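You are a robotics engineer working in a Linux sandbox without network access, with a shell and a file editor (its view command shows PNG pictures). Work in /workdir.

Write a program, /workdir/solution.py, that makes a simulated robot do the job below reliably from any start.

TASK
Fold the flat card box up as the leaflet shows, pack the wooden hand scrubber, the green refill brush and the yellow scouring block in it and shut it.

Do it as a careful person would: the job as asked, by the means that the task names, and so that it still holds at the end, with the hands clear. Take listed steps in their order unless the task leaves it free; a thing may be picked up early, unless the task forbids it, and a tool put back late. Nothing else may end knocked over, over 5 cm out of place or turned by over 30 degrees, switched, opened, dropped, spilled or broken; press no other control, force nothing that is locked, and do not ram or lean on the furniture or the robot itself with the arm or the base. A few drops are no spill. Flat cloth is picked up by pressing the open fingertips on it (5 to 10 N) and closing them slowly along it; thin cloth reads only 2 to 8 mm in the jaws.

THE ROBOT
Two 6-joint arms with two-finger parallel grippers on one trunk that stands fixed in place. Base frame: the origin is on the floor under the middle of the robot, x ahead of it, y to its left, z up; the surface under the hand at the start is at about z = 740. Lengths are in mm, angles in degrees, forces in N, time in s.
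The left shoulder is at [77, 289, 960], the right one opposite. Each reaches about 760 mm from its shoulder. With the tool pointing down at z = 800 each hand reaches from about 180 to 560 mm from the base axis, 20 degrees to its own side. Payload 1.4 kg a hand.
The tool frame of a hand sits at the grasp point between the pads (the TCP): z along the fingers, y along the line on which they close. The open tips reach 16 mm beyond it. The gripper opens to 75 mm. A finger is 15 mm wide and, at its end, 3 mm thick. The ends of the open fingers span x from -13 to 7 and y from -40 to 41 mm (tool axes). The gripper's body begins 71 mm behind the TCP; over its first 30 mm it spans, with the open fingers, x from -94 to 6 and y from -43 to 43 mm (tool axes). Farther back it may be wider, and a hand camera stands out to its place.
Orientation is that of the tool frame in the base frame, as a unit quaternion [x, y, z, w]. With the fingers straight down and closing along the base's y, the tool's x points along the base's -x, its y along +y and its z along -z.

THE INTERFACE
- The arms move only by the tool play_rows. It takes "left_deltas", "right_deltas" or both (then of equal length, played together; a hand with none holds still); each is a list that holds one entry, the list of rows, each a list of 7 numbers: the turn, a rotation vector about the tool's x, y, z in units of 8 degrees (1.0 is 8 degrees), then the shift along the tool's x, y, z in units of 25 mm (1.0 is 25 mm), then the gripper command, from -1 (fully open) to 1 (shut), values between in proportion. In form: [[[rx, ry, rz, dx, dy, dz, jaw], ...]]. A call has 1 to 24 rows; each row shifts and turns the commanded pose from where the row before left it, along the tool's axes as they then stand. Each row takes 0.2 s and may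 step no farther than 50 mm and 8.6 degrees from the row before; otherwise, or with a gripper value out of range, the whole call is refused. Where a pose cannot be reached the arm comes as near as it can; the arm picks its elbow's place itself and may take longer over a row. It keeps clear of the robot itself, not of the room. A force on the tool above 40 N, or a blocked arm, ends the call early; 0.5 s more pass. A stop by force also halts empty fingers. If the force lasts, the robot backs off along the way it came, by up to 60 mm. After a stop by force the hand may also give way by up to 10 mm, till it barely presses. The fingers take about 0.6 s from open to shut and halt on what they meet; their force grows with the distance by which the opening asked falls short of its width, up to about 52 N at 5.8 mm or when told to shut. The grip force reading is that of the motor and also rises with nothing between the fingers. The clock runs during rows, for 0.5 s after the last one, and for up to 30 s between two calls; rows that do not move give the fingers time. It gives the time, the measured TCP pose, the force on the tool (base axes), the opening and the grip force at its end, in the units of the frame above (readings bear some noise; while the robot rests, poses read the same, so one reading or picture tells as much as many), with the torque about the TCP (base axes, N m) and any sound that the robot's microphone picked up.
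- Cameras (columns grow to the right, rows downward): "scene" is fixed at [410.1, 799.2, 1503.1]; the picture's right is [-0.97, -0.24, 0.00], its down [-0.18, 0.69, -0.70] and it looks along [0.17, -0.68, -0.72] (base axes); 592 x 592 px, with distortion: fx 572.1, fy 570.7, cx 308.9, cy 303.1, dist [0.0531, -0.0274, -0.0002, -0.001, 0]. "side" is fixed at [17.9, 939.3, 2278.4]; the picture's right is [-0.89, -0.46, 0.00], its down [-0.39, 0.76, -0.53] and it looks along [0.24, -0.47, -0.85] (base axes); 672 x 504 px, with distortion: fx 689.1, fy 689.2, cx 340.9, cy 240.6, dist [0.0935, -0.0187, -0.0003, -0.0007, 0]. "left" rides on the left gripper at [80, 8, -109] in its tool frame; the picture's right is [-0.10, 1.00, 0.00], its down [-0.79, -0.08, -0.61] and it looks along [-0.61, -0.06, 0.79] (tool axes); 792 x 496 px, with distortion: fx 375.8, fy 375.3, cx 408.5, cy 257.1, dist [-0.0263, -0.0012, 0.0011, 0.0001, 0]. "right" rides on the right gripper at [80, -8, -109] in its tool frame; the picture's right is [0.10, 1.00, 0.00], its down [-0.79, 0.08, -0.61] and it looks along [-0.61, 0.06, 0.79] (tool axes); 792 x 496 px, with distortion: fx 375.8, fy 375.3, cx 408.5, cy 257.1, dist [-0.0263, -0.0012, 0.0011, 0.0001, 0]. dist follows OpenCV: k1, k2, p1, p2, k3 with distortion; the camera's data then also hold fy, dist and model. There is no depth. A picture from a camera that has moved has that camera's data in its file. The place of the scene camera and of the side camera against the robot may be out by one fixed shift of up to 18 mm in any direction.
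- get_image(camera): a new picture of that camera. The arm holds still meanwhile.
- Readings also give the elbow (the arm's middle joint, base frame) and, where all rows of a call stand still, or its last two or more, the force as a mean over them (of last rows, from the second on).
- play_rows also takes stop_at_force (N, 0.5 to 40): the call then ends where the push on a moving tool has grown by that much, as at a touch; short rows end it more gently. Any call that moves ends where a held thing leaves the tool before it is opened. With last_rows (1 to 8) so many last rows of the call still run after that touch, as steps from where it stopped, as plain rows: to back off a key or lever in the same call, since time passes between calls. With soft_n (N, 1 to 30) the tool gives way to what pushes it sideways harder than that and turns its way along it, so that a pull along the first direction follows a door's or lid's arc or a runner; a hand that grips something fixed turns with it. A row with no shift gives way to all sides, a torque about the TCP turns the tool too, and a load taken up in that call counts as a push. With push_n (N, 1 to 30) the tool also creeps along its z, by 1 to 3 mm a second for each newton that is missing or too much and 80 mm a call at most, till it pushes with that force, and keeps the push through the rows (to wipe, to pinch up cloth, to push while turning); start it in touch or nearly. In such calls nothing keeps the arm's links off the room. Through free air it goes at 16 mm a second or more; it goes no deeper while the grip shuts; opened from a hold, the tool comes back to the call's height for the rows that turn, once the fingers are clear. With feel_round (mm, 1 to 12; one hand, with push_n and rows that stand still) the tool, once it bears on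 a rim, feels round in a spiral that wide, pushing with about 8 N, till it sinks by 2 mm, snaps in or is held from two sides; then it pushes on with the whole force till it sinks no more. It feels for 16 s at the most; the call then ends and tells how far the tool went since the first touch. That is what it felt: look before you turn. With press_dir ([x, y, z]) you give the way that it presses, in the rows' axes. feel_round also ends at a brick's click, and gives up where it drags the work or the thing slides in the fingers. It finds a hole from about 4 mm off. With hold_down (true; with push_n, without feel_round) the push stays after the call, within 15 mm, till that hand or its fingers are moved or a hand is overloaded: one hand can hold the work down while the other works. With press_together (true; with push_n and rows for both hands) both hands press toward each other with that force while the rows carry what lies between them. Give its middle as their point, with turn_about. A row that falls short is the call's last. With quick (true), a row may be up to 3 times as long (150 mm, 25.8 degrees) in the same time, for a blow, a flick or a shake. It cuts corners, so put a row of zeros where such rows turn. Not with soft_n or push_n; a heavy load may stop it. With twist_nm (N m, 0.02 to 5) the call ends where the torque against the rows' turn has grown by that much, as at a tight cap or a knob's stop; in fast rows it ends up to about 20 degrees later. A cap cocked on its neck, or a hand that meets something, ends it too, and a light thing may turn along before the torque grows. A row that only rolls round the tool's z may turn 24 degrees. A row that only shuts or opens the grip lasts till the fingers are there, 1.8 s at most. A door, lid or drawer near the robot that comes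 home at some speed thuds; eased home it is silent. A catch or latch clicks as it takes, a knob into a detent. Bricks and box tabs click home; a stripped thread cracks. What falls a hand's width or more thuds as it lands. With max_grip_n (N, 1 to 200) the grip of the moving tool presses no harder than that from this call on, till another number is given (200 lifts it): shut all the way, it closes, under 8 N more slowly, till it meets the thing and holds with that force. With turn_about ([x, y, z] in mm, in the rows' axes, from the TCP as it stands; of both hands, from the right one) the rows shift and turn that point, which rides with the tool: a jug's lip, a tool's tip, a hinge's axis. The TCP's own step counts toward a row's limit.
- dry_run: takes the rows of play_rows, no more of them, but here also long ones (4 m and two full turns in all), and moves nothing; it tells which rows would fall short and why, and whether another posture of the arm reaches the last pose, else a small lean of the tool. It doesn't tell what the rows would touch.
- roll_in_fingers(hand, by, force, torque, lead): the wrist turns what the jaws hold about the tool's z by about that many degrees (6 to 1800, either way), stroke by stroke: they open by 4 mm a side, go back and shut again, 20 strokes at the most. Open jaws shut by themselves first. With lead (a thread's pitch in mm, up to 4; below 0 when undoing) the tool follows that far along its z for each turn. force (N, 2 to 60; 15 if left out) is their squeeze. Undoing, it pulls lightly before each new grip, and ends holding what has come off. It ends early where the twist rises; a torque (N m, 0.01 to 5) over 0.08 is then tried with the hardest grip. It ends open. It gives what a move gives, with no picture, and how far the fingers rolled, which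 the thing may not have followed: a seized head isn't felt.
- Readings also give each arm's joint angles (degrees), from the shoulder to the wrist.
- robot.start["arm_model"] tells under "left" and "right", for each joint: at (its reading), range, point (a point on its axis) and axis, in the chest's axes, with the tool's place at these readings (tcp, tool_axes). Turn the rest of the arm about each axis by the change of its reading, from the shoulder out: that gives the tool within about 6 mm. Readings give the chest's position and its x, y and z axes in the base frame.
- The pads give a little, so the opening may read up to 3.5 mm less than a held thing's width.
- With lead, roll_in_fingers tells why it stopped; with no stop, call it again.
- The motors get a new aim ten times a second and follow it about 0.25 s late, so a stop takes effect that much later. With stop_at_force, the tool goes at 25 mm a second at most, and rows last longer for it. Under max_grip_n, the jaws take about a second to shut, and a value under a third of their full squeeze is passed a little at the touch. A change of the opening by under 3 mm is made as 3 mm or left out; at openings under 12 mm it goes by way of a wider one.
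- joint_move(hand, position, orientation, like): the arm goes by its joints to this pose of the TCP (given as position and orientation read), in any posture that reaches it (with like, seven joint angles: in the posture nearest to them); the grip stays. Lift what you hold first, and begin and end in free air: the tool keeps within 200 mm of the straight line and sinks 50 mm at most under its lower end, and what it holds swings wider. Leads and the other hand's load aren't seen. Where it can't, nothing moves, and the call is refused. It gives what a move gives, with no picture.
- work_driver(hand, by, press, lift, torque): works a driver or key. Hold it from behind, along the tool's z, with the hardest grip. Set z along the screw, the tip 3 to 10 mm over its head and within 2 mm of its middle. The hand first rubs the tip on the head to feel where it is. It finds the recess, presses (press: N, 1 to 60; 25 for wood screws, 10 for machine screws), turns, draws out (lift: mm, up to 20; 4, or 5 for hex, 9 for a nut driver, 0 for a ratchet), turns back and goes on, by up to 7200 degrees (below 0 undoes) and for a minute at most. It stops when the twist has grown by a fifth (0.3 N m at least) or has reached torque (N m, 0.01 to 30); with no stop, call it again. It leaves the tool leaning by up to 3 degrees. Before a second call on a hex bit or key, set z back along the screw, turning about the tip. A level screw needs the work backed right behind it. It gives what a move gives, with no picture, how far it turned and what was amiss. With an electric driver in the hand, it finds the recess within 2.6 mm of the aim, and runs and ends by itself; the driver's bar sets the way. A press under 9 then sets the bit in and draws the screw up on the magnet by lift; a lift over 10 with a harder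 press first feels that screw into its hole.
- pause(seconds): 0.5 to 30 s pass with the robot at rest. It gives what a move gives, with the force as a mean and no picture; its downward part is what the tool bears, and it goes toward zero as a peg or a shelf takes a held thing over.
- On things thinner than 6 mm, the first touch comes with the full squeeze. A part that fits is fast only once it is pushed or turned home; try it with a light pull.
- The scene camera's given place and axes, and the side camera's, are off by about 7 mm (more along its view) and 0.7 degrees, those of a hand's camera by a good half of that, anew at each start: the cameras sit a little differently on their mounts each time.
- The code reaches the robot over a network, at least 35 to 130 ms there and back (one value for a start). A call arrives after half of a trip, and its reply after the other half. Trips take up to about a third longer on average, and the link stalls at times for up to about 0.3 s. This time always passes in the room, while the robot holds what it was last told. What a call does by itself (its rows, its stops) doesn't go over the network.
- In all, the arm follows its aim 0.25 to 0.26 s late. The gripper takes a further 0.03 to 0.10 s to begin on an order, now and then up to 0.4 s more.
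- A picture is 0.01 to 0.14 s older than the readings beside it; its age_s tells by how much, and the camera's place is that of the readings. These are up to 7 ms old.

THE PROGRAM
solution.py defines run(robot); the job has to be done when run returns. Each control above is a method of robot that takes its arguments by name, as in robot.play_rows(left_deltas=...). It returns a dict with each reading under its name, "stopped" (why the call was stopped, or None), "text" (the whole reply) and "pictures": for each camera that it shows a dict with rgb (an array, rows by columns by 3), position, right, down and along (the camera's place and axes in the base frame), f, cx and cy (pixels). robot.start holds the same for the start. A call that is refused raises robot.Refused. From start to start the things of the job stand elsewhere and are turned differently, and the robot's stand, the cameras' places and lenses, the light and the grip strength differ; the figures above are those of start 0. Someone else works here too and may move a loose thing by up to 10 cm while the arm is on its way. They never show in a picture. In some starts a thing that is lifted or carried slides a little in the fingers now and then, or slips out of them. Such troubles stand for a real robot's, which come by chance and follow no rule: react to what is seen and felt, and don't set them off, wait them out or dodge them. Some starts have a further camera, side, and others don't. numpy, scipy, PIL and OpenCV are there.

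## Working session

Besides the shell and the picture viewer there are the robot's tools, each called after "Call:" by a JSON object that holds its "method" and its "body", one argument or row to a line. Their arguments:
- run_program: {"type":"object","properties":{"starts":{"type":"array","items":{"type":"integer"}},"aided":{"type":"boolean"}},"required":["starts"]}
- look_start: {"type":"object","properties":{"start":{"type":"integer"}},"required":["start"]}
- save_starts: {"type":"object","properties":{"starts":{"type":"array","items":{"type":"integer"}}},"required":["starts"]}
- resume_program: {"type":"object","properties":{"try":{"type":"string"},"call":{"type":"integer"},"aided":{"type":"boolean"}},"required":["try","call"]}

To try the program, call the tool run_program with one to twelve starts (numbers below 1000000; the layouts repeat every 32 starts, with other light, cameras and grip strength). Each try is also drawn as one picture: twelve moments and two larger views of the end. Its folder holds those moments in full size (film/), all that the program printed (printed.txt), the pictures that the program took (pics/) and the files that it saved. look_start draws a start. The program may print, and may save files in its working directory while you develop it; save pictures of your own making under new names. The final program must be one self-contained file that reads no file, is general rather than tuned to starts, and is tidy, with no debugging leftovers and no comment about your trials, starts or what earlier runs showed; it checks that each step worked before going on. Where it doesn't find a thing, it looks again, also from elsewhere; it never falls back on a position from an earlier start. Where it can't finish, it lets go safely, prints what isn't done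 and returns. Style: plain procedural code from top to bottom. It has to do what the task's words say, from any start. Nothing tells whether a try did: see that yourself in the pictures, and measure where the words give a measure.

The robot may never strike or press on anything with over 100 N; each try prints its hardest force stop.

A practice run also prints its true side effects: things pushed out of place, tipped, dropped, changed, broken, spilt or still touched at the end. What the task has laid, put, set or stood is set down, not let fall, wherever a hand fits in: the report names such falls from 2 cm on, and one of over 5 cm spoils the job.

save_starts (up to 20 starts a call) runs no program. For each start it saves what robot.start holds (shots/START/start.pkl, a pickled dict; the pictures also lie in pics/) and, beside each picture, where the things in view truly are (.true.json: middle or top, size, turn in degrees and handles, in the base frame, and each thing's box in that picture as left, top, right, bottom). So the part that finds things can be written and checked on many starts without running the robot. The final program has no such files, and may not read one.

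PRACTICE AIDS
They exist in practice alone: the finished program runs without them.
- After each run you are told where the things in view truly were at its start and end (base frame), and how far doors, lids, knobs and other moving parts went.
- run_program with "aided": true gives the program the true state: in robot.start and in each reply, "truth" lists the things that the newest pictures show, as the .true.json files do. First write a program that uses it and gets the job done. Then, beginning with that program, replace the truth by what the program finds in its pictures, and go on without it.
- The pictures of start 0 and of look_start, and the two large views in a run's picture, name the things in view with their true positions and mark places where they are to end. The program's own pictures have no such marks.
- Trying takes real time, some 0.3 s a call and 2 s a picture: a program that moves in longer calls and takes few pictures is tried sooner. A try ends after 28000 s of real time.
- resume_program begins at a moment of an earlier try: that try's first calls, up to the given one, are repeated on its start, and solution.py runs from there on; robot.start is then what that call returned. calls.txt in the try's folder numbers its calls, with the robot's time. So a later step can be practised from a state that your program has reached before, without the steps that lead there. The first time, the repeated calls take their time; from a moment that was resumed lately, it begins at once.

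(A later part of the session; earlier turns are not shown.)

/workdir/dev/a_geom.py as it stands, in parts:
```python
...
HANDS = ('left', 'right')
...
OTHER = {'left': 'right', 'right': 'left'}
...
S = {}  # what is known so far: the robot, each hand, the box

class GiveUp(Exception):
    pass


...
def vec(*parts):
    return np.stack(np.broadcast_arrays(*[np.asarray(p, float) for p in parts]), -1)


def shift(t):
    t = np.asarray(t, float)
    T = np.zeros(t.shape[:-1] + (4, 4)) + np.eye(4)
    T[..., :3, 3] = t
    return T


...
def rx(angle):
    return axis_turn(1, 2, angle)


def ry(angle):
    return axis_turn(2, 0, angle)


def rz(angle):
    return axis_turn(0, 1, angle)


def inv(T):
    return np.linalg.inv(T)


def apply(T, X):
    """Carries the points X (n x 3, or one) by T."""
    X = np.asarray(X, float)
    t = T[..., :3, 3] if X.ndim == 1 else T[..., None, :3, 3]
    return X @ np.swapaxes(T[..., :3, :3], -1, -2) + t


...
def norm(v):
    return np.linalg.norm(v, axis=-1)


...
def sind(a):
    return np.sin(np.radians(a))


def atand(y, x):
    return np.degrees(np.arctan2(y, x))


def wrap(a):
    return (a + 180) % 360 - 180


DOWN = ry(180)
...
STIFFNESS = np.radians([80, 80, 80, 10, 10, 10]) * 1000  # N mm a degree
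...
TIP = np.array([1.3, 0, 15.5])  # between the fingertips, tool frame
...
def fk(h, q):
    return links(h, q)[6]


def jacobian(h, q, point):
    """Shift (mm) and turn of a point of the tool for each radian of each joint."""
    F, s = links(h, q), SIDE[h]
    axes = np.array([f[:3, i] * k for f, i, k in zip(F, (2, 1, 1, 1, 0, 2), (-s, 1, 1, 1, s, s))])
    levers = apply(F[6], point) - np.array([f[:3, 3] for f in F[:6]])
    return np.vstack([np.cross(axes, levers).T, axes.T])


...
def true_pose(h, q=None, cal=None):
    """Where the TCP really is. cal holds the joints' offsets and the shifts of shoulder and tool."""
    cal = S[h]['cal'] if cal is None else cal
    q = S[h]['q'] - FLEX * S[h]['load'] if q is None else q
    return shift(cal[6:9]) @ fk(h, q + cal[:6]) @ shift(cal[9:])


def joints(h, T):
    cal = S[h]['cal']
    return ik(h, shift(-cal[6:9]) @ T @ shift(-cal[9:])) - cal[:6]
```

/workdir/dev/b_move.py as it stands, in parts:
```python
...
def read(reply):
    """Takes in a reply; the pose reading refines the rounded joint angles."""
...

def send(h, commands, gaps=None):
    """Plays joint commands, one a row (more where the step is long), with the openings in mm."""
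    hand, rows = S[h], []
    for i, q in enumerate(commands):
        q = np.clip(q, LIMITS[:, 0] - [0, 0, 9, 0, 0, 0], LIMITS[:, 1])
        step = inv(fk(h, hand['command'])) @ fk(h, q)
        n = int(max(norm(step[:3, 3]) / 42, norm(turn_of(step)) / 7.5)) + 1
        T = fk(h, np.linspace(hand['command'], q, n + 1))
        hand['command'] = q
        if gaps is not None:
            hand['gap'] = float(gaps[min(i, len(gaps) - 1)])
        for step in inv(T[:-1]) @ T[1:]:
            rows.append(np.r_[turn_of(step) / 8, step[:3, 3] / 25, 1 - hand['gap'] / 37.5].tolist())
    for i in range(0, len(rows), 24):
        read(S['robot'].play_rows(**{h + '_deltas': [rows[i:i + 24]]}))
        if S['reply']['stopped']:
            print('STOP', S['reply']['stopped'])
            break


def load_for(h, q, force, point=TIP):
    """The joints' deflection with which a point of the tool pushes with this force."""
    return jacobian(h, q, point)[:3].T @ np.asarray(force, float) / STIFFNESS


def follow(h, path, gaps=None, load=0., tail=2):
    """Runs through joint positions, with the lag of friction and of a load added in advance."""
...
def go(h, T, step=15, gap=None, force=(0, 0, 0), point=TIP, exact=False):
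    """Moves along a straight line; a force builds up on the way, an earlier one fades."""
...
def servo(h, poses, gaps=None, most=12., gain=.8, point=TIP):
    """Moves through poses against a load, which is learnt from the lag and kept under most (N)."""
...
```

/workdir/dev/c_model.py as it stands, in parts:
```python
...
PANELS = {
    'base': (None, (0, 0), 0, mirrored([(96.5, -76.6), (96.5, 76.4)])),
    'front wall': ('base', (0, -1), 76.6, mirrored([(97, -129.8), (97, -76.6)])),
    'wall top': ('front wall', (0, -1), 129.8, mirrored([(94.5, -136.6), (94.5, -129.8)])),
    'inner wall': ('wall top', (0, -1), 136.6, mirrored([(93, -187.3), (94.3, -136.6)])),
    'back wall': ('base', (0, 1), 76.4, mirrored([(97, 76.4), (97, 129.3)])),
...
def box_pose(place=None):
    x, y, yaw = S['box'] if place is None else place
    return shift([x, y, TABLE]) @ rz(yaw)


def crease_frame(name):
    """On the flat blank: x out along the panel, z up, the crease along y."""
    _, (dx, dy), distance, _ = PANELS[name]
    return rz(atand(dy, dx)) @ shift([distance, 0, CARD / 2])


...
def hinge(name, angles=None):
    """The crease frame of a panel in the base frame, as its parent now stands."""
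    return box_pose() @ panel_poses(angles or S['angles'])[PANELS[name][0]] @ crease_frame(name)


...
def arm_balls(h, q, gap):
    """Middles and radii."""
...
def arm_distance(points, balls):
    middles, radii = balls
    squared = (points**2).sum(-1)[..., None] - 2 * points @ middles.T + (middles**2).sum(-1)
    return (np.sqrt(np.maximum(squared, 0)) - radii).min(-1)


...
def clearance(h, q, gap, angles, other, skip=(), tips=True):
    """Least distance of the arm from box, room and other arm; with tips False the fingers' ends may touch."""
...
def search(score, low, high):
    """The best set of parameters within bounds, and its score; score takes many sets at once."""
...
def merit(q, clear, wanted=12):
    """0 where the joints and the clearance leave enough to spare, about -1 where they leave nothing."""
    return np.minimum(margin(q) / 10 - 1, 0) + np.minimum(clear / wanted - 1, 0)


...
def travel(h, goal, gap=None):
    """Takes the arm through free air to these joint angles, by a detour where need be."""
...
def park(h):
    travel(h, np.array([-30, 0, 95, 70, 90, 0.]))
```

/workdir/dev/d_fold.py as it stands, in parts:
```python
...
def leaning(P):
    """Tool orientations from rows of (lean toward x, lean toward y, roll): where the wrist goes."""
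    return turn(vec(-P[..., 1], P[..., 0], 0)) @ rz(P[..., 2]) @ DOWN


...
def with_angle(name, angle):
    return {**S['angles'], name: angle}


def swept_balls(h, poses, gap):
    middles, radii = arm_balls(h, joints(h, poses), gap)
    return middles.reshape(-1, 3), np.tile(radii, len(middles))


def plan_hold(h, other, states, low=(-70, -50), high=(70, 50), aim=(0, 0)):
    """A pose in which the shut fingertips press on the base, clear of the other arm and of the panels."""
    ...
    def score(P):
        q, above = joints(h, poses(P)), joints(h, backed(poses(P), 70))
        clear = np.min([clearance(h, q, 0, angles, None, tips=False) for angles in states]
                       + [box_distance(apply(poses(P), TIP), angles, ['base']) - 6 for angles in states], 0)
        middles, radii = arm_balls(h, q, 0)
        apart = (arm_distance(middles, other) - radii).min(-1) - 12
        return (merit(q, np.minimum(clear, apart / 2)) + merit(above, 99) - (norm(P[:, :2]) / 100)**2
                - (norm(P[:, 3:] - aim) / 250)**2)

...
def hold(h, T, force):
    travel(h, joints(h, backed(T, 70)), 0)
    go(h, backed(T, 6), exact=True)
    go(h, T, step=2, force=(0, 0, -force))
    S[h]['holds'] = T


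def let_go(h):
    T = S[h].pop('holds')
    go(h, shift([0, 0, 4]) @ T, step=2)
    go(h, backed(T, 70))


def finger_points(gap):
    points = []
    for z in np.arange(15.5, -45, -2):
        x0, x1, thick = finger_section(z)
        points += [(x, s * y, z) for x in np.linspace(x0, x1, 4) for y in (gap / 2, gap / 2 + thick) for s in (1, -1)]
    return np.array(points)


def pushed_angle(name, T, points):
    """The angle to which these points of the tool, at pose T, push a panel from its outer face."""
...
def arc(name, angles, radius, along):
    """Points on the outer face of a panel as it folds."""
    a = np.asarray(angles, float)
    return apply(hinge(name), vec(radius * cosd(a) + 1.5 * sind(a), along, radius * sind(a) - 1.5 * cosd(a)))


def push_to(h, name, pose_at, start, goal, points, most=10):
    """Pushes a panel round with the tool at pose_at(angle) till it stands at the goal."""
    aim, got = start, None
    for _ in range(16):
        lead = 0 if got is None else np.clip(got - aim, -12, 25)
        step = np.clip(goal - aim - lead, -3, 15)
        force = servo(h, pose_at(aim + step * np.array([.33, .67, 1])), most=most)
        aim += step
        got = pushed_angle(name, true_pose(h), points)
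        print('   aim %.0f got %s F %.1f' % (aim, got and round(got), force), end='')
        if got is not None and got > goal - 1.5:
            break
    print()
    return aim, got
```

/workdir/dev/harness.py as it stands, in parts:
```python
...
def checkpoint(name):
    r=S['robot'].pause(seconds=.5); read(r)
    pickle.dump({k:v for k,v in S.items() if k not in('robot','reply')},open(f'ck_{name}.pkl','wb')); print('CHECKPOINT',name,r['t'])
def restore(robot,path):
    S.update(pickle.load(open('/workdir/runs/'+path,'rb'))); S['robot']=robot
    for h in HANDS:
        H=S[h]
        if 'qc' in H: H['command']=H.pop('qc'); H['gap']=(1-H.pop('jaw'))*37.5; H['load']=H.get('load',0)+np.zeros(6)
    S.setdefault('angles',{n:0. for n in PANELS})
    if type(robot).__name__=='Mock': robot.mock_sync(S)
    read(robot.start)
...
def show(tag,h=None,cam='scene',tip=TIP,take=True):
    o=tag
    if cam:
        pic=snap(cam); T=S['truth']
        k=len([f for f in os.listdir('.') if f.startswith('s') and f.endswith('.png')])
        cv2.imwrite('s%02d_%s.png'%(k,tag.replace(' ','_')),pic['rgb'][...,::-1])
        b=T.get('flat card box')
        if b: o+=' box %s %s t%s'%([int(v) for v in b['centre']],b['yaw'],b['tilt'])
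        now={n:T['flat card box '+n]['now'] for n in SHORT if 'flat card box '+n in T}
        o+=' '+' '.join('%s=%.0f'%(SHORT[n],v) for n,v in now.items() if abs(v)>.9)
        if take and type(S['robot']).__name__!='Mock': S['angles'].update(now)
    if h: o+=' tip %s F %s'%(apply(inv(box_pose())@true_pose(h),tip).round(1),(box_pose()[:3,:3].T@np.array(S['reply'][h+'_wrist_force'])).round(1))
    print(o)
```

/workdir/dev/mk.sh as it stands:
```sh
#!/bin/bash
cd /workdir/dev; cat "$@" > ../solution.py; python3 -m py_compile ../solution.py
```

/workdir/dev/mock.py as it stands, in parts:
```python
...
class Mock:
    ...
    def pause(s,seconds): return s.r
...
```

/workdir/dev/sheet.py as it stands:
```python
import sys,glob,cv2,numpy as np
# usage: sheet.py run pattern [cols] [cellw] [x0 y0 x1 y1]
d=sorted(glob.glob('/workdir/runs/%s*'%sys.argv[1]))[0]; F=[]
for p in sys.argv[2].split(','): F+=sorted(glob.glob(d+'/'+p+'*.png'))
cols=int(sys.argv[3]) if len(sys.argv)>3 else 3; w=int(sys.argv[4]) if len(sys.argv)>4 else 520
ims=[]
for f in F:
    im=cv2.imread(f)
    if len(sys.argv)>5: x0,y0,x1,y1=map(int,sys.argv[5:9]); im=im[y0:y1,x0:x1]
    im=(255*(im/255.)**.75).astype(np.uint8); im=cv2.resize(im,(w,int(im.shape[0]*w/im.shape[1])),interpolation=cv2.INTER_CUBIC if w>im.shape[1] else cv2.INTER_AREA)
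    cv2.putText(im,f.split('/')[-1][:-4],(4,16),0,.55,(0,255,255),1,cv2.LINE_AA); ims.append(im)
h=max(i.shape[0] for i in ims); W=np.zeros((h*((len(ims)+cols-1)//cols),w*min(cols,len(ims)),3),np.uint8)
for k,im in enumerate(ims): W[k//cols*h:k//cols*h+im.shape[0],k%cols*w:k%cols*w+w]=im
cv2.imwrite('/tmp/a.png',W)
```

```bash
cd /workdir/dev
python3 - <<'E'
s=open('d_fold.py').read()
s=s[:s.index('def push_to')]+'''def push_to(h, name, pose_at, start, goal, finger, most=10):
    """Pushes a panel round with the tool at pose_at(angle) till it stands at the goal."""
    points = finger_points(S[h]['gap'])
    points = points[points[:, 1] * finger[1] >= 0]
    aim, lead = start, 0
    for _ in range(16):
        step = np.clip(goal - aim - lead, -3, 20 if goal - aim - lead > 30 else 10)
        force = servo(h, pose_at(aim + step * np.array([.33, .67, 1])), most=most, point=finger)
        aim += step
        got = pushed_angle(name, true_pose(h), points)
        lead = (pushed_angle(name, pose_at(aim), points) or aim) - aim
        print(' [%.0f %s %.0fN]' % (aim, got and round(got), force), end='')
        if got is not None and got > goal - 1.5:
            break
    print()
    return aim


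def ease_off(h, poses):
    follow(h, joints(h, poses), load=np.linspace(S[h]['load'], 0, len(poses) + 1)[1:])


def plan_tool(h, name, facing, spots, gap, low, high, ideal):
    """The best fixed orientation in which a fingertip reaches these (angle of the panel, point) spots.
    The parameters are the wrist's lean toward facing and across it, and the roll, which repeats at 180."""
    heading = rz(atand(facing[1], facing[0]))

    def fingertip(P):
        return TIP + vec(0, -np.sign(sind(P[..., 2] + 180 * (P[..., 3] > 0))) * gap / 2, 0)

    def poses(P, points):
        R = heading @ rx(-P[..., 1]) @ ry(P[..., 0]) @ rz(P[..., 2] + 180 * (P[..., 3] > 0)) @ DOWN
        return shift(points) @ R @ shift(-fingertip(P))

    def score(P):
        total = -(((P[:, :2] - ideal) / 70)**2).sum(1)
        for angle, point in spots:
            q = joints(h, poses(P, point))
            total += merit(q, clearance(h, q, gap, with_angle(name, angle), None, tips=False), 5) / 2
        return total

    best, value = search(score, (*low, -1), (*high, 1))
    print('tool', h, name, best.round(), round(value, 2))
    return (lambda points: poses(best, points)), fingertip(best)


UP = np.array([0, 0, 1.])


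def pry(h, name, at, finger, edge, path, push):
    """Raises a flat panel: the finger bears on its edge and takes it along by friction."""
    inward = -hinge(name)[:3, 0]
    travel(h, joints(h, at(edge - 4 * inward + 45 * UP)), 75)
    go(h, at(edge - 4 * inward + 5 * UP), exact=True)
    go(h, at(edge - 4 * inward - 2 * UP))
    go(h, at(edge - UP), force=push * inward, point=finger)
    q = joints(h, at(path))
    follow(h, q, load=[load_for(h, k, push * inward, finger) for k in q])
    show('pried', h, h, finger)
    go(h, at(path[-1] - 30 * inward), step=8)
'''
open('d_fold.py','w').write(s)
E
cat > e9.py <<'E'

def fold_side(h):
    name, o = h + ' side', OTHER[h]
    out = hinge(name)[:3, 0]
    lift, finger = plan_tool(h, name, out, [(0, arc(name, 0, 58, 0)), (50, arc(name, 50, 56, 0))], 75, (5, -35, 90), (5, 35, 90), (5, 0))
    spots = [(12, arc(name, 3, 60, 0)), (90, arc(name, 90, 43, 0)), (130, arc(name, 130, 43, 0))]
    shove, finger2 = plan_tool(h, name, out, spots, 75, (35, -35, 90), (50, 35, 90), (45, 0))
    work = np.concatenate([lift(arc(name, [0, 60], 56, 0)), shove(np.array([p for _, p in spots]))])
    T, _ = plan_hold(o, swept_balls(h, work, 75), [S['angles'], with_angle(name, 135)])
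    park(h); hold(o, T, 20)
    pry(h, name, lift, finger, arc(name, 0, 53.5, 0), arc(name, np.arange(3, 43, 4), 53.5, 0), 12)
    pose_at = lambda a: shove(arc(name, a, np.interp(a, [5, 50], [49, 43]), 0))
    go(h, shove(arc(name, 10, 66, 0))); show('set', h, h, finger2)
    go(h, shove(arc(name, 5, 60, 0)), exact=True)
    go(h, pose_at(5), step=4)
    aim = push_to(h, name, pose_at, 5, 128, finger2); show('over', h, h, finger2)
    ease_off(h, pose_at(np.linspace(aim, 65, 8)))
    go(h, shift(40 * UP) @ true_pose(h)); S['angles'][name] = 88; show('done', h, h, finger2)

def along_of(name, point):
    return apply(inv(crease_frame(name)), [*point, 0])[1]

def plan_ear(h, name):
    along = along_of(name, (133 * np.sign(PANELS[name][3][0][0]), 0))
    spots = [(a, arc(name, a - 16, 36, along)) for a in (0, 45, 90, 130)]
    at, finger = plan_tool(h, name, hinge(name)[:3, 0], spots, 0, (-35, -35, -90), (35, 35, 90), (0, 0))
    return lambda a: at(arc(name, a, 36, along))

def fold_ear(h, name, pose_at):
    start = S['angles'][name] - 35
    travel(h, joints(h, shift(50 * UP) @ pose_at(start)), 0)
    go(h, pose_at(start), exact=True)
    aim = push_to(h, name, pose_at, start, 125, TIP, 6); show('over', h, h)
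    ease_off(h, pose_at(np.linspace(aim, 50, 8)))
    go(h, shift(50 * UP) @ true_pose(h)); S['angles'][name] = 88; show('done', h, h)

def fold_ears(h):
    names = [h + ' front ear', h + ' back ear']
    plans = [plan_ear(h, n) for n in names]
    work = np.concatenate([p(np.array([-35, 45, 115])) for p in plans])
    T, _ = plan_hold(OTHER[h], swept_balls(h, work, 0), [S['angles']], (-60, -20), (60, 20))
    park(h); hold(OTHER[h], T, 12)
    for n, p in zip(names, plans): fold_ear(h, n, p)
    park(h); let_go(OTHER[h]); park(OTHER[h])

def run(robot):
    restore(robot, '009_start12/ck_cal.pkl')
    for h in HANDS:
        fold_side(h); park(h); let_go(OTHER[h]); park(OTHER[h])
    show('sides'); checkpoint('sides')
    for h in HANDS: fold_ears(h)
    show('ears'); checkpoint('ears')
E
./mk.sh a_geom.py b_move.py c_model.py d_fold.py harness.py e9.py && time python3 mock.py 12 | grep -v "box \[" | cut -c1-200
```

```text
tool left left side [ 5. -0. 90.  0.] -0.0
tool left left side [45.  0. 90.  1.] -0.0
hold right [ 5.  1. 64. 29. 29.] -0.03
 [25 27 0N] [45 45 0N] [65 65 0N] [85 85 0N] [105 105 0N] [115 115 0N] [125 125 1N] [128 128 0N]
tool right right side [ 5.  0. 90. -0.] -0.0
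tool right right side [45.  0. 90. -0.] -0.0
hold left [ -7.  -3. 119. -34.  29.] -0.04
 [25 27 0N] [45 45 0N] [65 65 0N] [85 85 0N] [105 105 0N] [115 115 0N] [125 125 0N] [128 128 0N]
CHECKPOINT sides 0.0
tool left left front ear [-0.  0. 17.  0.] -0.0
tool left left back ear [-0. -0. 70. -1.] -0.0
hold right [  26.  -17. -111.   17.    7.] -0.28
 [-15 -4 0N] [5 15 1N] [25 45 0N] [45 72 0N] [65 93 0N] [85 112 0N] [95 123 0N] [97 125 0N]
 [-15 -2 0N] [5 17 0N] [25 38 0N] [45 58 0N] [65 77 0N] [85 95 0N] [105 114 0N] [115 131 0N]
tool right right front ear [ -0.  -0. -16.   0.] -0.0
tool right right back ear [ -0.  -0. -60.  -0.] -0.0
hold left [-16. -21. 108. -30.  20.] -0.09
 [-15 -4 0N] [5 14 0N] [25 45 0N] [45 73 0N] [65 95 0N] [85 113 0N] [95 123 0N] [97 125 0N]
 [-15 -2 0N] [5 17 0N] [25 37 0N] [45 58 0N] [65 78 0N] [85 96 0N] [95 105 0N] [105 113 0N] [115 124 0N]
CHECKPOINT ears 0.0
calls 178 rows 1125
real	0m4.849s
user	0m4.198s
sys	0m0.743s
```

```bash
cd /workdir/dev; python3 - <<'E'
s=open('harness.py').read()
s=s.replace("S['angles'].update(now)\n","""
            S['angles'].update(now)
            if b and b['tilt']<2 and (norm(np.array(b['centre'][:2])-S['box'][:2])>2.5 or abs(wrap(b['yaw']-S['box'][2]))>1.2): S['box']=np.array([*b['centre'][:2],b['yaw']]); o+=' MOVED'
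""")
open('harness.py','w').write(s)
E
./mk.sh a_geom.py b_move.py c_model.py d_fold.py harness.py e9.py && python3 mock.py 12 | tail -1
```

```text
calls 178 rows 1125
```

Call:
{"method": "resume_program", "body": {
  "try": "009_start12",
  "call": 28,
  "aided": true
}}

```text
start 12: the program ran to its end; ended at 439 s after 269 calls; force stops 0; side effects: none; picture: runs/016_start12/film.png
truly, at the start (base frame, mm): flat card box middle [370.0, 119.0, 741.0], turned -96.0 degrees; wooden hand scrubber middle [410.0, -338.0, 754.0], turned 14.0 degrees; flat card box inside top [372.0, 119.0, 743.0], turned -96.0 degrees; green refill brush middle [397.0, -254.0, 754.0], turned -170.0 degrees; yellow scouring block middle [379.0, -171.0, 754.0], turned 7.0 degrees; flat card box right front ear middle [255.0, 7.0, 741.0], turned to -0.0 degrees (shut 90.0, open 0.0); flat card box front wall middle [267.0, 130.0, 741.0], turned to -0.0 degrees (shut 90.0, open 0.0); flat card box right side middle [357.0, -3.0, 741.0], turned to 0.0 degrees (shut 90.0, open 0.0); flat card box wall top middle [237.0, 133.0, 741.0], turned to -0.0 degrees (shut 90.0, open 0.0); flat card box inner wall middle [208.0, 136.0, 741.0], turned to -0.0 degrees (shut 90.0, open 0.0); flat card box right back ear middle [459.0, -14.0, 741.0], turned to 0.0 degrees (shut 90.0, open 0.0); grey order tray middle [395.0, -254.0, 746.0], turned 10.0 degrees; flat card box left front ear middle [281.0, 252.0, 741.0], turned to -0.0 degrees (shut 90.0, open 0.0); flat card box back wall middle [473.0, 108.0, 741.0], turned to -0.0 degrees (shut 90.0, open 0.0); flat card box left side middle [383.0, 242.0, 741.0], turned to 0.0 degrees (shut 90.0, open 0.0); flat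 card box left back ear middle [485.0, 231.0, 741.0], turned to 0.0 degrees (shut 90.0, open 0.0)
truly, at the end (base frame, mm): flat card box middle [369.0, 140.0, 742.0], turned -96.0 degrees; wooden hand scrubber middle [410.0, -338.0, 754.0], turned 14.0 degrees; flat card box inside top [371.0, 140.0, 743.0], turned -96.0 degrees; green refill brush middle [397.0, -254.0, 754.0], turned -170.0 degrees; yellow scouring block middle [379.0, -171.0, 754.0], turned 7.0 degrees; flat card box left front ear middle [278.0, 255.0, 767.0], turned to -1.4 degrees (shut 90.0, open 0.0); flat card box left side middle [380.0, 244.0, 767.0], turned to 72.8 degrees (shut 90.0, open 0.0); flat card box left back ear middle [482.0, 233.0, 767.0], turned to 1.0 degrees (shut 90.0, open 0.0); grey order tray middle [395.0, -254.0, 746.0], turned 10.0 degrees; tea towel middle [591.0, 582.0, 760.0], its own corners [[704.0, 507.0, 769.0], [704.0, 656.0, 745.0], [490.0, 656.0, 745.0], [482.0, 511.0, 764.0]], 25% lying open; flat card box front wall middle [267.0, 151.0, 742.0], turned to 0.0 degrees (shut 90.0, open 0.0); white towel tub middle [593.0, 580.0, 765.0], turned -90.0 degrees; flat card box wall top middle [237.0, 154.0, 742.0], turned to -0.0 degrees (shut 90.0, open 0.0); flat card box inner wall middle [208.0, 157.0, 741.0], turned to -0.0 degrees (shut 90.0, open 0.0)
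truly, parts that move: flat card box right front ear turns from 90 (shut) to 0 (open) degrees: -0 at the start, -0 to 0.1 on the way, 0 at the end; flat card box front wall turns from 90 (shut) to 0 (open) degrees: -0 at the start, -0 to -0 on the way, 0 at the end; flat card box right side turns from 90 (shut) to 0 (open) degrees: 0 at the start, 0 to 2.3 on the way, 0 at the end; flat card box wall top turns from 90 (shut) to 0 (open) degrees: -0 at the start, -0 to -0 on the way, -0 at the end; flat card box inner wall turns from 90 (shut) to 0 (open) degrees: -0 at the start, -0 to -0 on the way, -0 at the end; flat card box right back ear turns from 90 (shut) to 0 (open) degrees: 0 at the start, 0 to 0.1 on the way, 0 at the end; flat card box left front ear turns from 90 (shut) to 0 (open) degrees: -0 at the start, -3.5 to -0 on the way, -1.4 at the end; flat card box back wall turns from 90 (shut) to 0 (open) degrees: -0 at the start, -0 to -0 on the way, -0 at the end
 box [370, 118, 741] -96.0 t0 LS=73 tip [-122.2   -1.8   82.9] F [ 0.6  0.5 -3. ]
tool right right side [ 5.  0. 90. -0.] -0.0
tool right right side [45.  0. 90. -0.] -0.0
hold left [ -9.  -2. 101. -30.  31.] -0.04
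pried box [370, 119, 741] -96.0 t0 LS=73 RS=2 tip [151.5  -1.5   2.9] F [13.6 -0.2 -4. ]
set box [370, 119, 741] -96.0 t0 LS=73 tip [186.7  -1.4  -0.5] F [13.  -0.4 17.2]
 [25 18 13N] [45 36 15N] [65 55 14N] [85 80 14N] [105 102 13N] [115 116 13N] [125 127 13N]
over box [370, 119, 741] -96.0 t0 LS=73 tip [73.7  2.5 34. ] F [ 0.1  0.7 -1.9]
done box [370, 119, 741] -96.0 t0 LS=73 tip [127.8   6.   38.7] F [-0.5 -1.5 -1.6]
sides box [370, 119, 742] -96.0 t0 LS=73
CHECKPOINT sides 211.7
tool left left front ear [-0.  0. 17.  0.] -0.0
tool left left back ear [-0. -0. 70. -1.] -0.0
hold right [19.  3. 42. 36. 13.] -0.06
 [-15 2 3N] [5 20 3N] [25 51 3N] [45 76 3N] [65 95 3N] [85 110 2N] [95 120 4N] [102 124 3N]
over box [369, 140, 741] -96.0 t0 LS=58 LF=-2 MOVED tip [-52.7 -61.5  46.8] F [-0.6 -3.4  1.6]
done box [369, 141, 741] -96.0 t0 LS=58 LF=-2 tip [-97.7 -98.8  99.7] F [ 0.2  0.3 -1.9]
 [-15 12 2N] [5 31 3N] [25 49 2N] [45 62 3N] [65 85 2N] [85 95 4N] [105 113 2N] [115 120 1N] [121 121 1N] [120 123 2N] [120 124 2N]
over box [370, 142, 741] -96.0 t0 LS=73 LF=-1 LB=1 tip [-89.6  57.5  49.9] F [ 0.6  2.1 -1.5]
done box [370, 142, 741] -96.0 t0 LS=73 LB=1 tip [-85.   91.7  94.5] F [ 0.1 -0.3 -2.5]
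tool right right front ear [  0.  -0. -22.   0.] -0.0
tool right right back ear [ -0.  -0. -38.  -0.] -0.0
hold left [-2.  2. 95. -9. -3.] -0.0
 [-15 None 63N] [-11 None 70N] [-5 None 66N] [4 None 63N] [14 None 61N] [24 None 60N] [34 None 59N] [44 None 58N] [54 None 57N] [64 None 57N] [74 None 58N] [84 None 58N] [94 None 58N] [104 None 57N] [111 None 57N] [114 None 53N]
over box [370, 140, 741] -96.0 t0 LS=73 LF=-1 LB=1 tip [169.9 -45.6 138.6] F [-1.3 -0.   0.8]
done box [370, 140, 741] -96.0 t0 LS=73 LF=-1 LB=1 tip [179.2 -61.8 248.6] F [-0.1 -0.5 -1.2]
 [-15 None 442N] [5 None 362N] [25 None 372N] [45 None 298N] [65 None 238N] [85 None 197N] [95 None 185N] [105 None 178N] [115 None 175N] [117 None 197N] [117 None 197N] [117 None 197N] [117 None 196N] [117 None 197N] [117 None 196N] [117 None 196N]
over box [369, 140, 741] -96.0 t0 LS=73 LF=-1 LB=1 tip [181.9 -70.9 247.3] F [ 0.6 -1.2 -1.3]
done box [369, 140, 741] -96.0 t0 LS=73 LF=-1 LB=1 tip [180.  -55.1 258.2] F [ 3.7 -3.4 -2.8]
ears box [369, 140, 742] -96.0 t0 LS=73 LF=-1 LB=1
CHECKPOINT ears 439.3
```

```bash
cd /workdir/dev; head -9 ../runs/016_start12/printed.txt | cut -c1-200; python3 sheet.py 016 s00,s01,s02,s03,s04,s05,s06,s07,s09 3 500
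```

```text
tool left left side [ 5. -0. 90.  0.] -0.0
tool left left side [45.  0. 90.  1.] -0.0
hold right [ 5.  1. 64. 29. 29.] -0.03
pried box [370, 118, 741] -96.0 t0 LS=50 tip [-133.     0.1   40.6] F [-9.6 -0.7  2. ]
set box [370, 118, 741] -96.0 t0 LS=21 tip [-169.8   -1.6   11.8] F [ 2.9 -4.3  0.4]
 [25 23 3N] [45 39 5N] [65 58 8N] [85 85 6N] [105 108 5N] [115 118 5N] [125 126 5N] [128 128 4N]
over box [370, 118, 741] -96.0 t0 LS=128 tip [-70.1  -1.   37.4] F [ 1.  -4.3  2.6]
done box [370, 118, 741] -96.0 t0 LS=73 tip [-122.2   -1.8   82.9] F [ 0.6  0.5 -3. ]
tool right right side [ 5.  0. 90. -0.] -0.0
```

View /tmp/a.png

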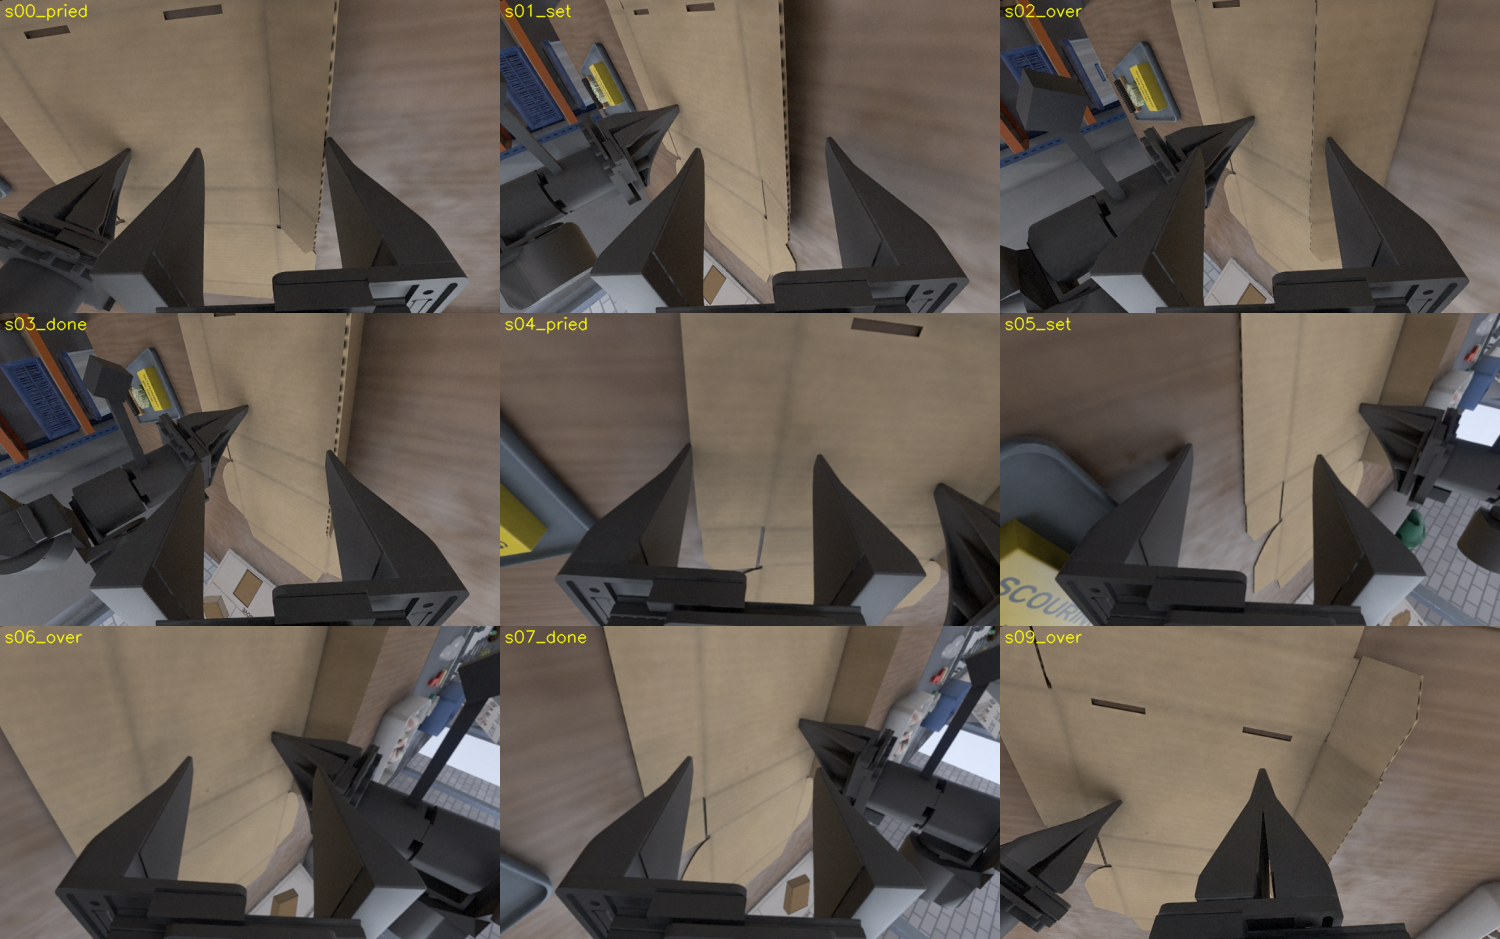

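```bash
cd /workdir/dev
cat > e10.py <<'E'
def run(robot):
    restore(robot, '009_start12/ck_cal.pkl')
    b=box_pose()
    print(sorted(k for k in robot.start))
    A=b@shift([-30,30,60])@leaning(np.array([-9,-2,101.]))@shift(-TIP)
    travel('left',joints('left',A),0); print(S['reply']['text'])
    R=lambda x:b@shift([x,0,60])@ry(5)@rz(90)@DOWN@shift(-TIP-[0,-37.5,0])
    travel('right',joints('right',R(200)),75)
    for x in range(150,30,-12):
        q=joints('right',R(x)); send('right',[q,q])
        mid,rad=arm_balls('right',q,75); d=(arm_distance(mid,arm_balls('left',S['left']['command'],0))-rad)
        t=S['reply']['text']
        print(x,'gap %.0f ball %d'%(d.min(),d.argmin()),(S['right']['command']-S['right']['q']).round(1),len(t))
        if np.abs(S['right']['command']-S['right']['q']).max()>2.5: print(t); break
    go('right',R(200)); print((S['right']['command']-S['right']['q']).round(1))
    T=fk('right',joints('right',R(220)))
    r=robot.joint_move(hand='right',position=T[:3,3].tolist(),orientation=Rotation.from_matrix(T[:3,:3]).as_quat().tolist()); read(r); print(r['text'][:300]); print((joints('right',R(220))-S['right']['q']).round(1))
E
./mk.sh a_geom.py b_move.py c_model.py d_fold.py harness.py e10.py
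```

```text
(no output)
```

Call:
{"method": "resume_program", "body": {
  "try": "009_start12",
  "call": 28,
  "aided": true
}}

```text
start 12: the program ran to its end; ended at 80 s after 10 calls; force stops 0; side effects: none; picture: runs/017_start12/film.png
truly, at the start (base frame, mm): flat card box middle [370.0, 119.0, 741.0], turned -96.0 degrees; wooden hand scrubber middle [410.0, -338.0, 754.0], turned 14.0 degrees; flat card box inside top [372.0, 119.0, 743.0], turned -96.0 degrees; green refill brush middle [397.0, -254.0, 754.0], turned -170.0 degrees; yellow scouring block middle [379.0, -171.0, 754.0], turned 7.0 degrees; flat card box right front ear middle [255.0, 7.0, 741.0], turned to -0.0 degrees (shut 90.0, open 0.0); flat card box front wall middle [267.0, 130.0, 741.0], turned to -0.0 degrees (shut 90.0, open 0.0); flat card box right side middle [357.0, -3.0, 741.0], turned to 0.0 degrees (shut 90.0, open 0.0); flat card box wall top middle [237.0, 133.0, 741.0], turned to -0.0 degrees (shut 90.0, open 0.0); flat card box inner wall middle [208.0, 136.0, 741.0], turned to -0.0 degrees (shut 90.0, open 0.0); flat card box right back ear middle [459.0, -14.0, 741.0], turned to 0.0 degrees (shut 90.0, open 0.0); grey order tray middle [395.0, -254.0, 746.0], turned 10.0 degrees; flat card box left front ear middle [281.0, 252.0, 741.0], turned to -0.0 degrees (shut 90.0, open 0.0); flat card box back wall middle [473.0, 108.0, 741.0], turned to -0.0 degrees (shut 90.0, open 0.0); flat card box left side middle [383.0, 242.0, 741.0], turned to 0.0 degrees (shut 90.0, open 0.0); flat card box left back ear middle [485.0, 231.0, 741.0], turned to 0.0 degrees (shut 90.0, open 0.0)
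truly, at the end (base frame, mm): flat card box middle [370.0, 119.0, 741.0], turned -96.0 degrees; wooden hand scrubber middle [410.0, -338.0, 754.0], turned 14.0 degrees; flat card box inside top [372.0, 119.0, 743.0], turned -96.0 degrees; green refill brush middle [397.0, -254.0, 754.0], turned -170.0 degrees; yellow scouring block middle [379.0, -171.0, 754.0], turned 7.0 degrees; flat card box right side middle [357.0, -3.0, 741.0], turned to 0.0 degrees (shut 90.0, open 0.0); flat card box back wall middle [473.0, 108.0, 741.0], turned to -0.0 degrees (shut 90.0, open 0.0); flat card box left side middle [383.0, 242.0, 741.0], turned to 0.0 degrees (shut 90.0, open 0.0); flat card box left back ear middle [485.0, 231.0, 741.0], turned to 0.0 degrees (shut 90.0, open 0.0); flat card box right front ear middle [255.0, 7.0, 741.0], turned to -0.0 degrees (shut 90.0, open 0.0); flat card box right back ear middle [459.0, -14.0, 741.0], turned to 0.0 degrees (shut 90.0, open 0.0); flat card box front wall middle [267.0, 130.0, 741.0], turned to -0.0 degrees (shut 90.0, open 0.0); flat card box left front ear middle [281.0, 252.0, 741.0], turned to -0.0 degrees (shut 90.0, open 0.0); flat card box wall top middle [237.0, 133.0, 741.0], turned to -0.0 degrees (shut 90.0, open 0.0); flat card box lid middle [570.0, 98.0, 741.0], turned to 0.0 degrees (shut 90.0, open 0.0); flat card box left lid wing middle [585.0, 209.0, 741.0], turned to 0.0 degrees (shut 90.0, open 0.0)
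truly, parts that move: flat card box right front ear turns from 90 (shut) to 0 (open) degrees: -0 at the start, -0 to -0 on the way, -0 at the end; flat card box front wall turns from 90 (shut) to 0 (open) degrees: -0 at the start, -0 to -0 on the way, -0 at the end; flat card box right side turns from 90 (shut) to 0 (open) degrees: 0 at the start, 0 to 0 on the way, 0 at the end; flat card box wall top turns from 90 (shut) to 0 (open) degrees: -0 at the start, -0 to -0 on the way, -0 at the end; flat card box inner wall turns from 90 (shut) to 0 (open) degrees: -0 at the start, -0 to -0 on the way, -0 at the end; flat card box right back ear turns from 90 (shut) to 0 (open) degrees: 0 at the start, 0 to 0 on the way, 0 at the end; flat card box left front ear turns from 90 (shut) to 0 (open) degrees: -0 at the start, -0 to -0 on the way, -0 at the end; flat card box back wall turns from 90 (shut) to 0 (open) degrees: -0 at the start, -0 to -0 on the way, -0 at the end
ed', 't', 'text', 'truth']
t: 66.2
left_position: [403.2, 150.8, 813.5]
left_orientation: [-0.011, 0.997, -0.071, -0.023]
left_wrist_force: [-5.5, 1.6, 0.4]
left_mean force: [-4.46, 1.44, 0.03]
left_wrist_torque: [0.06, 0.01, -0.02]
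left_finger_gap: 0.0
left_gripper_force: 41.5
left_joint angles: [17.5, 39.6, 0.0, 90.9, 49.4, 81.5, 18.9]
left_elbow: [240.1, 243.0, 1162.9]
right_position: [309.9, -442.4, 1019.8]
right_orientation: [0.257, 0.957, -0.033, 0.127]
right_wrist_force: [3.8, -0.6, 2.1]
right_mean force: [2.78, -0.87, 1.58]
right_wrist_torque: [-0.09, -0.04, 0.03]
right_finger_gap: 75.1
right_gripper_force: 0.1
right_joint angles: [-29.8, -0.3, 0.0, 95.2, 70.1, 89.9, 0.3]
right_elbow: [76.1, -309.0, 1224.1]
left joints allow a turn about the tool's z of: [140.0, -100.0]
chest position: [0.1, 0.0, 960.0]
chest axes: [[1.0, 0.0, 0.0], [0.0, 1.0, 0.0], [0.0, 0.0, 1.0]]
150 gap 57 ball 36 [ 0.3  1.1 -1.   1.1  0.5  0.7] 784
138 gap 45 ball 36 [ 0.3  1.2 -1.   0.9  0.4  0.6] 782
126 gap 34 ball 36 [ 0.3  1.1 -1.   0.9  0.3  0.5] 779
114 gap 22 ball 36 [ 0.2  1.3 -1.3  1.   0.3  0.5] 780
102 gap 11 ball 36 [ 0.2  1.1 -0.7  0.7  0.3  0.5] 779
90 gap 0 ball 36 [ 0.7  2.3 -3.   1.9  0.3  0.9] 919
t: 76.2
left_position: [404.4, 150.3, 813.5]
left_orientation: [-0.011, 0.997, -0.072, -0.021]
left_wrist_force: [-4.4, 2.1, 0.5]
left_wrist_torque: [0.01, 0.06, -0.07]
left_finger_gap: 0.0
left_gripper_force: 40.7
left_joint angles: [17.6, 39.7, 0.0, 90.7, 49.4, 81.4, 18.9]
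left_elbow: [240.1, 243.0, 1162.9]
right_position: [367.2, 64.8, 826.0]
right_orientation: [0.043, 0.997, 0.055, 0.023]
right_wrist_force: [-4.7, -6.1, -0.3]
right_wrist_torque: [0.03, -0.01, 0.07]
right_finger_gap: 75.1
right_gripper_force: 0.0
right_joint angles: [45.1, 52.7, 0.0, 63.3, 57.5, 87.8, 50.0]
right_elbow: [221.8, -137.1, 1120.0]
right hand out of reach, approached as far as the arm can: row 1 (row 1: the arm would meet the other arm; short by 5.0 mm and 0.0 degrees)
right joints allow a turn about the tool's z of: [60.0, 0.0]
chest position: [0.1, 0.0, 960.0]
chest axes: [[1.0, 0.0, 0.0], [0.0, 1.0, 0.0], [0.0, 0.0, 1.0]]
[ 0.2 -1.6  0.5 -0.7 -0.5  0.1]
t: 79.6
left_position: [404.6, 150.0, 813.6]
left_orientation: [-0.011, 0.997, -0.072, -0.021]
left_wrist_force: [-3.4, 2.0, 1.0]
left_wrist_torque: [0.02, 0.01, -0.02]
left_finger_gap: 0.0
left_gripper_force: 40.8
left_joint angles: [17.6, 39.7, 0.0, 90.6, 49.4, 81.4, 18.9]
left_elbow: [240.1, 243.
[-0.4 -1.6  0.9 -0.9  0.1 -0.7]
```

```bash
cd /workdir/dev
python3 - <<'E'
s=open('b_move.py').read()
s=s.replace("""        if S['reply']['stopped']:
            print('STOP', S['reply']['stopped'])
            break
""","""        if S['reply']['stopped'] or 'out of reach' in S['reply']['text']:
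            print('STOP', S['reply']['stopped'], [l for l in S['reply']['text'].split('\\n') if 'out of reach' in l])
            relax(h)
            raise Setback(f'the {h} arm was held up')
""")
s=s.replace('''def send(h''','''def relax(h):
    """Commands the pose in which the arm stands: after a stop its last command is unknown."""
    hand, reply = S[h], S['reply']
    hand['command'], hand['load'] = hand['q'].copy(), np.zeros(6)
    try:
        read(S['robot'].joint_move(hand=h, position=list(reply[h + '_position']),
                                   orientation=list(reply[h + '_orientation']), like=list(reply[h + '_joint angles'])))
    except S['robot'].Refused as e:
        print('REFUSED', e)


def send(h''')
open('b_move.py','w').write(s)
s=open('a_geom.py').read()
s=s.replace('''class GiveUp(Exception):
    pass
''','''class Setback(Exception):
    """A step did not work."""
''')
open('a_geom.py','w').write(s)
s=open('d_fold.py').read()
s=s.replace('''def swept_balls(h, poses, gap):
    middles, radii = arm_balls(h, joints(h, poses), gap)
''','''def swept_balls(h, poses, gap, force=(0, 0, 0)):
    """The room that an arm takes in these poses, and where it is commanded to be to push with this force."""
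    q = joints(h, poses)
    middles, radii = arm_balls(h, np.vstack([q, q + load_for(h, q, force)]), gap)
''')
s=s.replace('''        middles, radii = arm_balls(h, q, 0)
        apart = (arm_distance(middles, other) - radii).min(-1) - 12
''','''        middles, radii = arm_balls(h, np.array([q, q + load_for(h, q, (0, 0, -20))]), 0)
        apart = (arm_distance(middles, other) - radii).min((0, 2))
''')
s=s.replace("load=[load_for(h, k, push * inward, finger) for k in q]","load=load_for(h, q, push * inward, finger)")
s+='''

def join(*balls):
    return [np.concatenate(b) for b in zip(*balls)]
'''
open('d_fold.py','w').write(s)
s=open('a_geom.py').read()
s=s.replace('''    axes = np.array([f[:3, i] * k for f, i, k in zip(F, (2, 1, 1, 1, 0, 2), (-s, 1, 1, 1, s, s))])
    levers = apply(F[6], point) - np.array([f[:3, 3] for f in F[:6]])
    return np.vstack([np.cross(axes, levers).T, axes.T])''','''    axes = [f[..., :3, i] * k for f, i, k in zip(F, (2, 1, 1, 1, 0, 2), (-s, 1, 1, 1, s, s))]
    shifts = [np.cross(axis, apply(F[6], point) - f[..., :3, 3]) for f, axis in zip(F, axes)]
    return np.concatenate([np.stack(shifts, -1), np.stack(axes, -1)], -2)''')
open('a_geom.py','w').write(s)
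s=open('b_move.py').read()
s=s.replace("return jacobian(h, q, point)[:3].T @ np.asarray(force, float) / STIFFNESS","return np.asarray(force, float) @ jacobian(h, q, point)[..., :3, :] / STIFFNESS")
open('b_move.py','w').write(s)
s=open('e9.py').read()
s=s.replace("(130, arc(name, 130, 43, 0))","(150, arc(name, 150, 43, 0))")
s=s.replace("""    work = np.concatenate([lift(arc(name, [0, 60], 56, 0)), shove(np.array([p for _, p in spots]))])
    T, _ = plan_hold(o, swept_balls(h, work, 75), [S['angles'], with_angle(name, 135)])""","""    work = join(swept_balls(h, lift(arc(name, [0, 45], 54, 0)), 75, -12 * out), swept_balls(h, shove(np.array([p for _, p in spots[1:]])), 75, -5 * out))
    T, _ = plan_hold(o, work, [S['angles'], with_angle(name, 155)])""")
s=s.replace("5, 128, finger2); show('over', h, h, finger2)","5, 150, finger2); show('over', h, h, finger2)\n    if h=='right': read(S['robot'].pause(seconds=10))")
s=s.replace("np.linspace(aim, 65, 8)","np.linspace(aim, 75, 8)").replace("start, 125, TIP","start, 148, TIP").replace("for a in (0, 45, 90, 130)","for a in (0, 45, 90, 150)").replace("[-35, 45, 115]","[-35, 45, 90, 135]").replace("np.linspace(aim, 50, 8)","np.linspace(aim, 55, 8)")
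open('e9.py','w').write(s)
E
./mk.sh a_geom.py b_move.py c_model.py d_fold.py harness.py e9.py && time python3 mock.py 12 | grep -v "box \[" | grep -v "^ \[" | cut -c1-200
```

```text
tool left left side [ 5. -0. 90.  0.] -0.0
tool left left side [45.  0. 90.  1.] -0.0
hold right [11. -0. 46. 39. -5.] -0.04
tool right right side [ 5.  0. 90. -0.] -0.0
tool right right side [45.  0. 90. -0.] -0.0
hold left [-13. -23. -36. -28. -16.] -0.09
CHECKPOINT sides 0.0
tool left left front ear [-0.  0. 17.  0.] -0.0
tool left left back ear [-0. -0. 70. -1.] -0.0
hold right [  35.  -18. -104.   -8.   10.] -0.16
tool right right front ear [ -0.  -0. -16.   0.] -0.0
tool right right back ear [ -0.  -0. -60.  -0.] -0.0
hold left [-12. -11. 103. -38.  14.] -0.05
CHECKPOINT ears 0.0
calls 187 rows 1205
real	0m8.507s
user	0m5.676s
sys	0m3.024s
```

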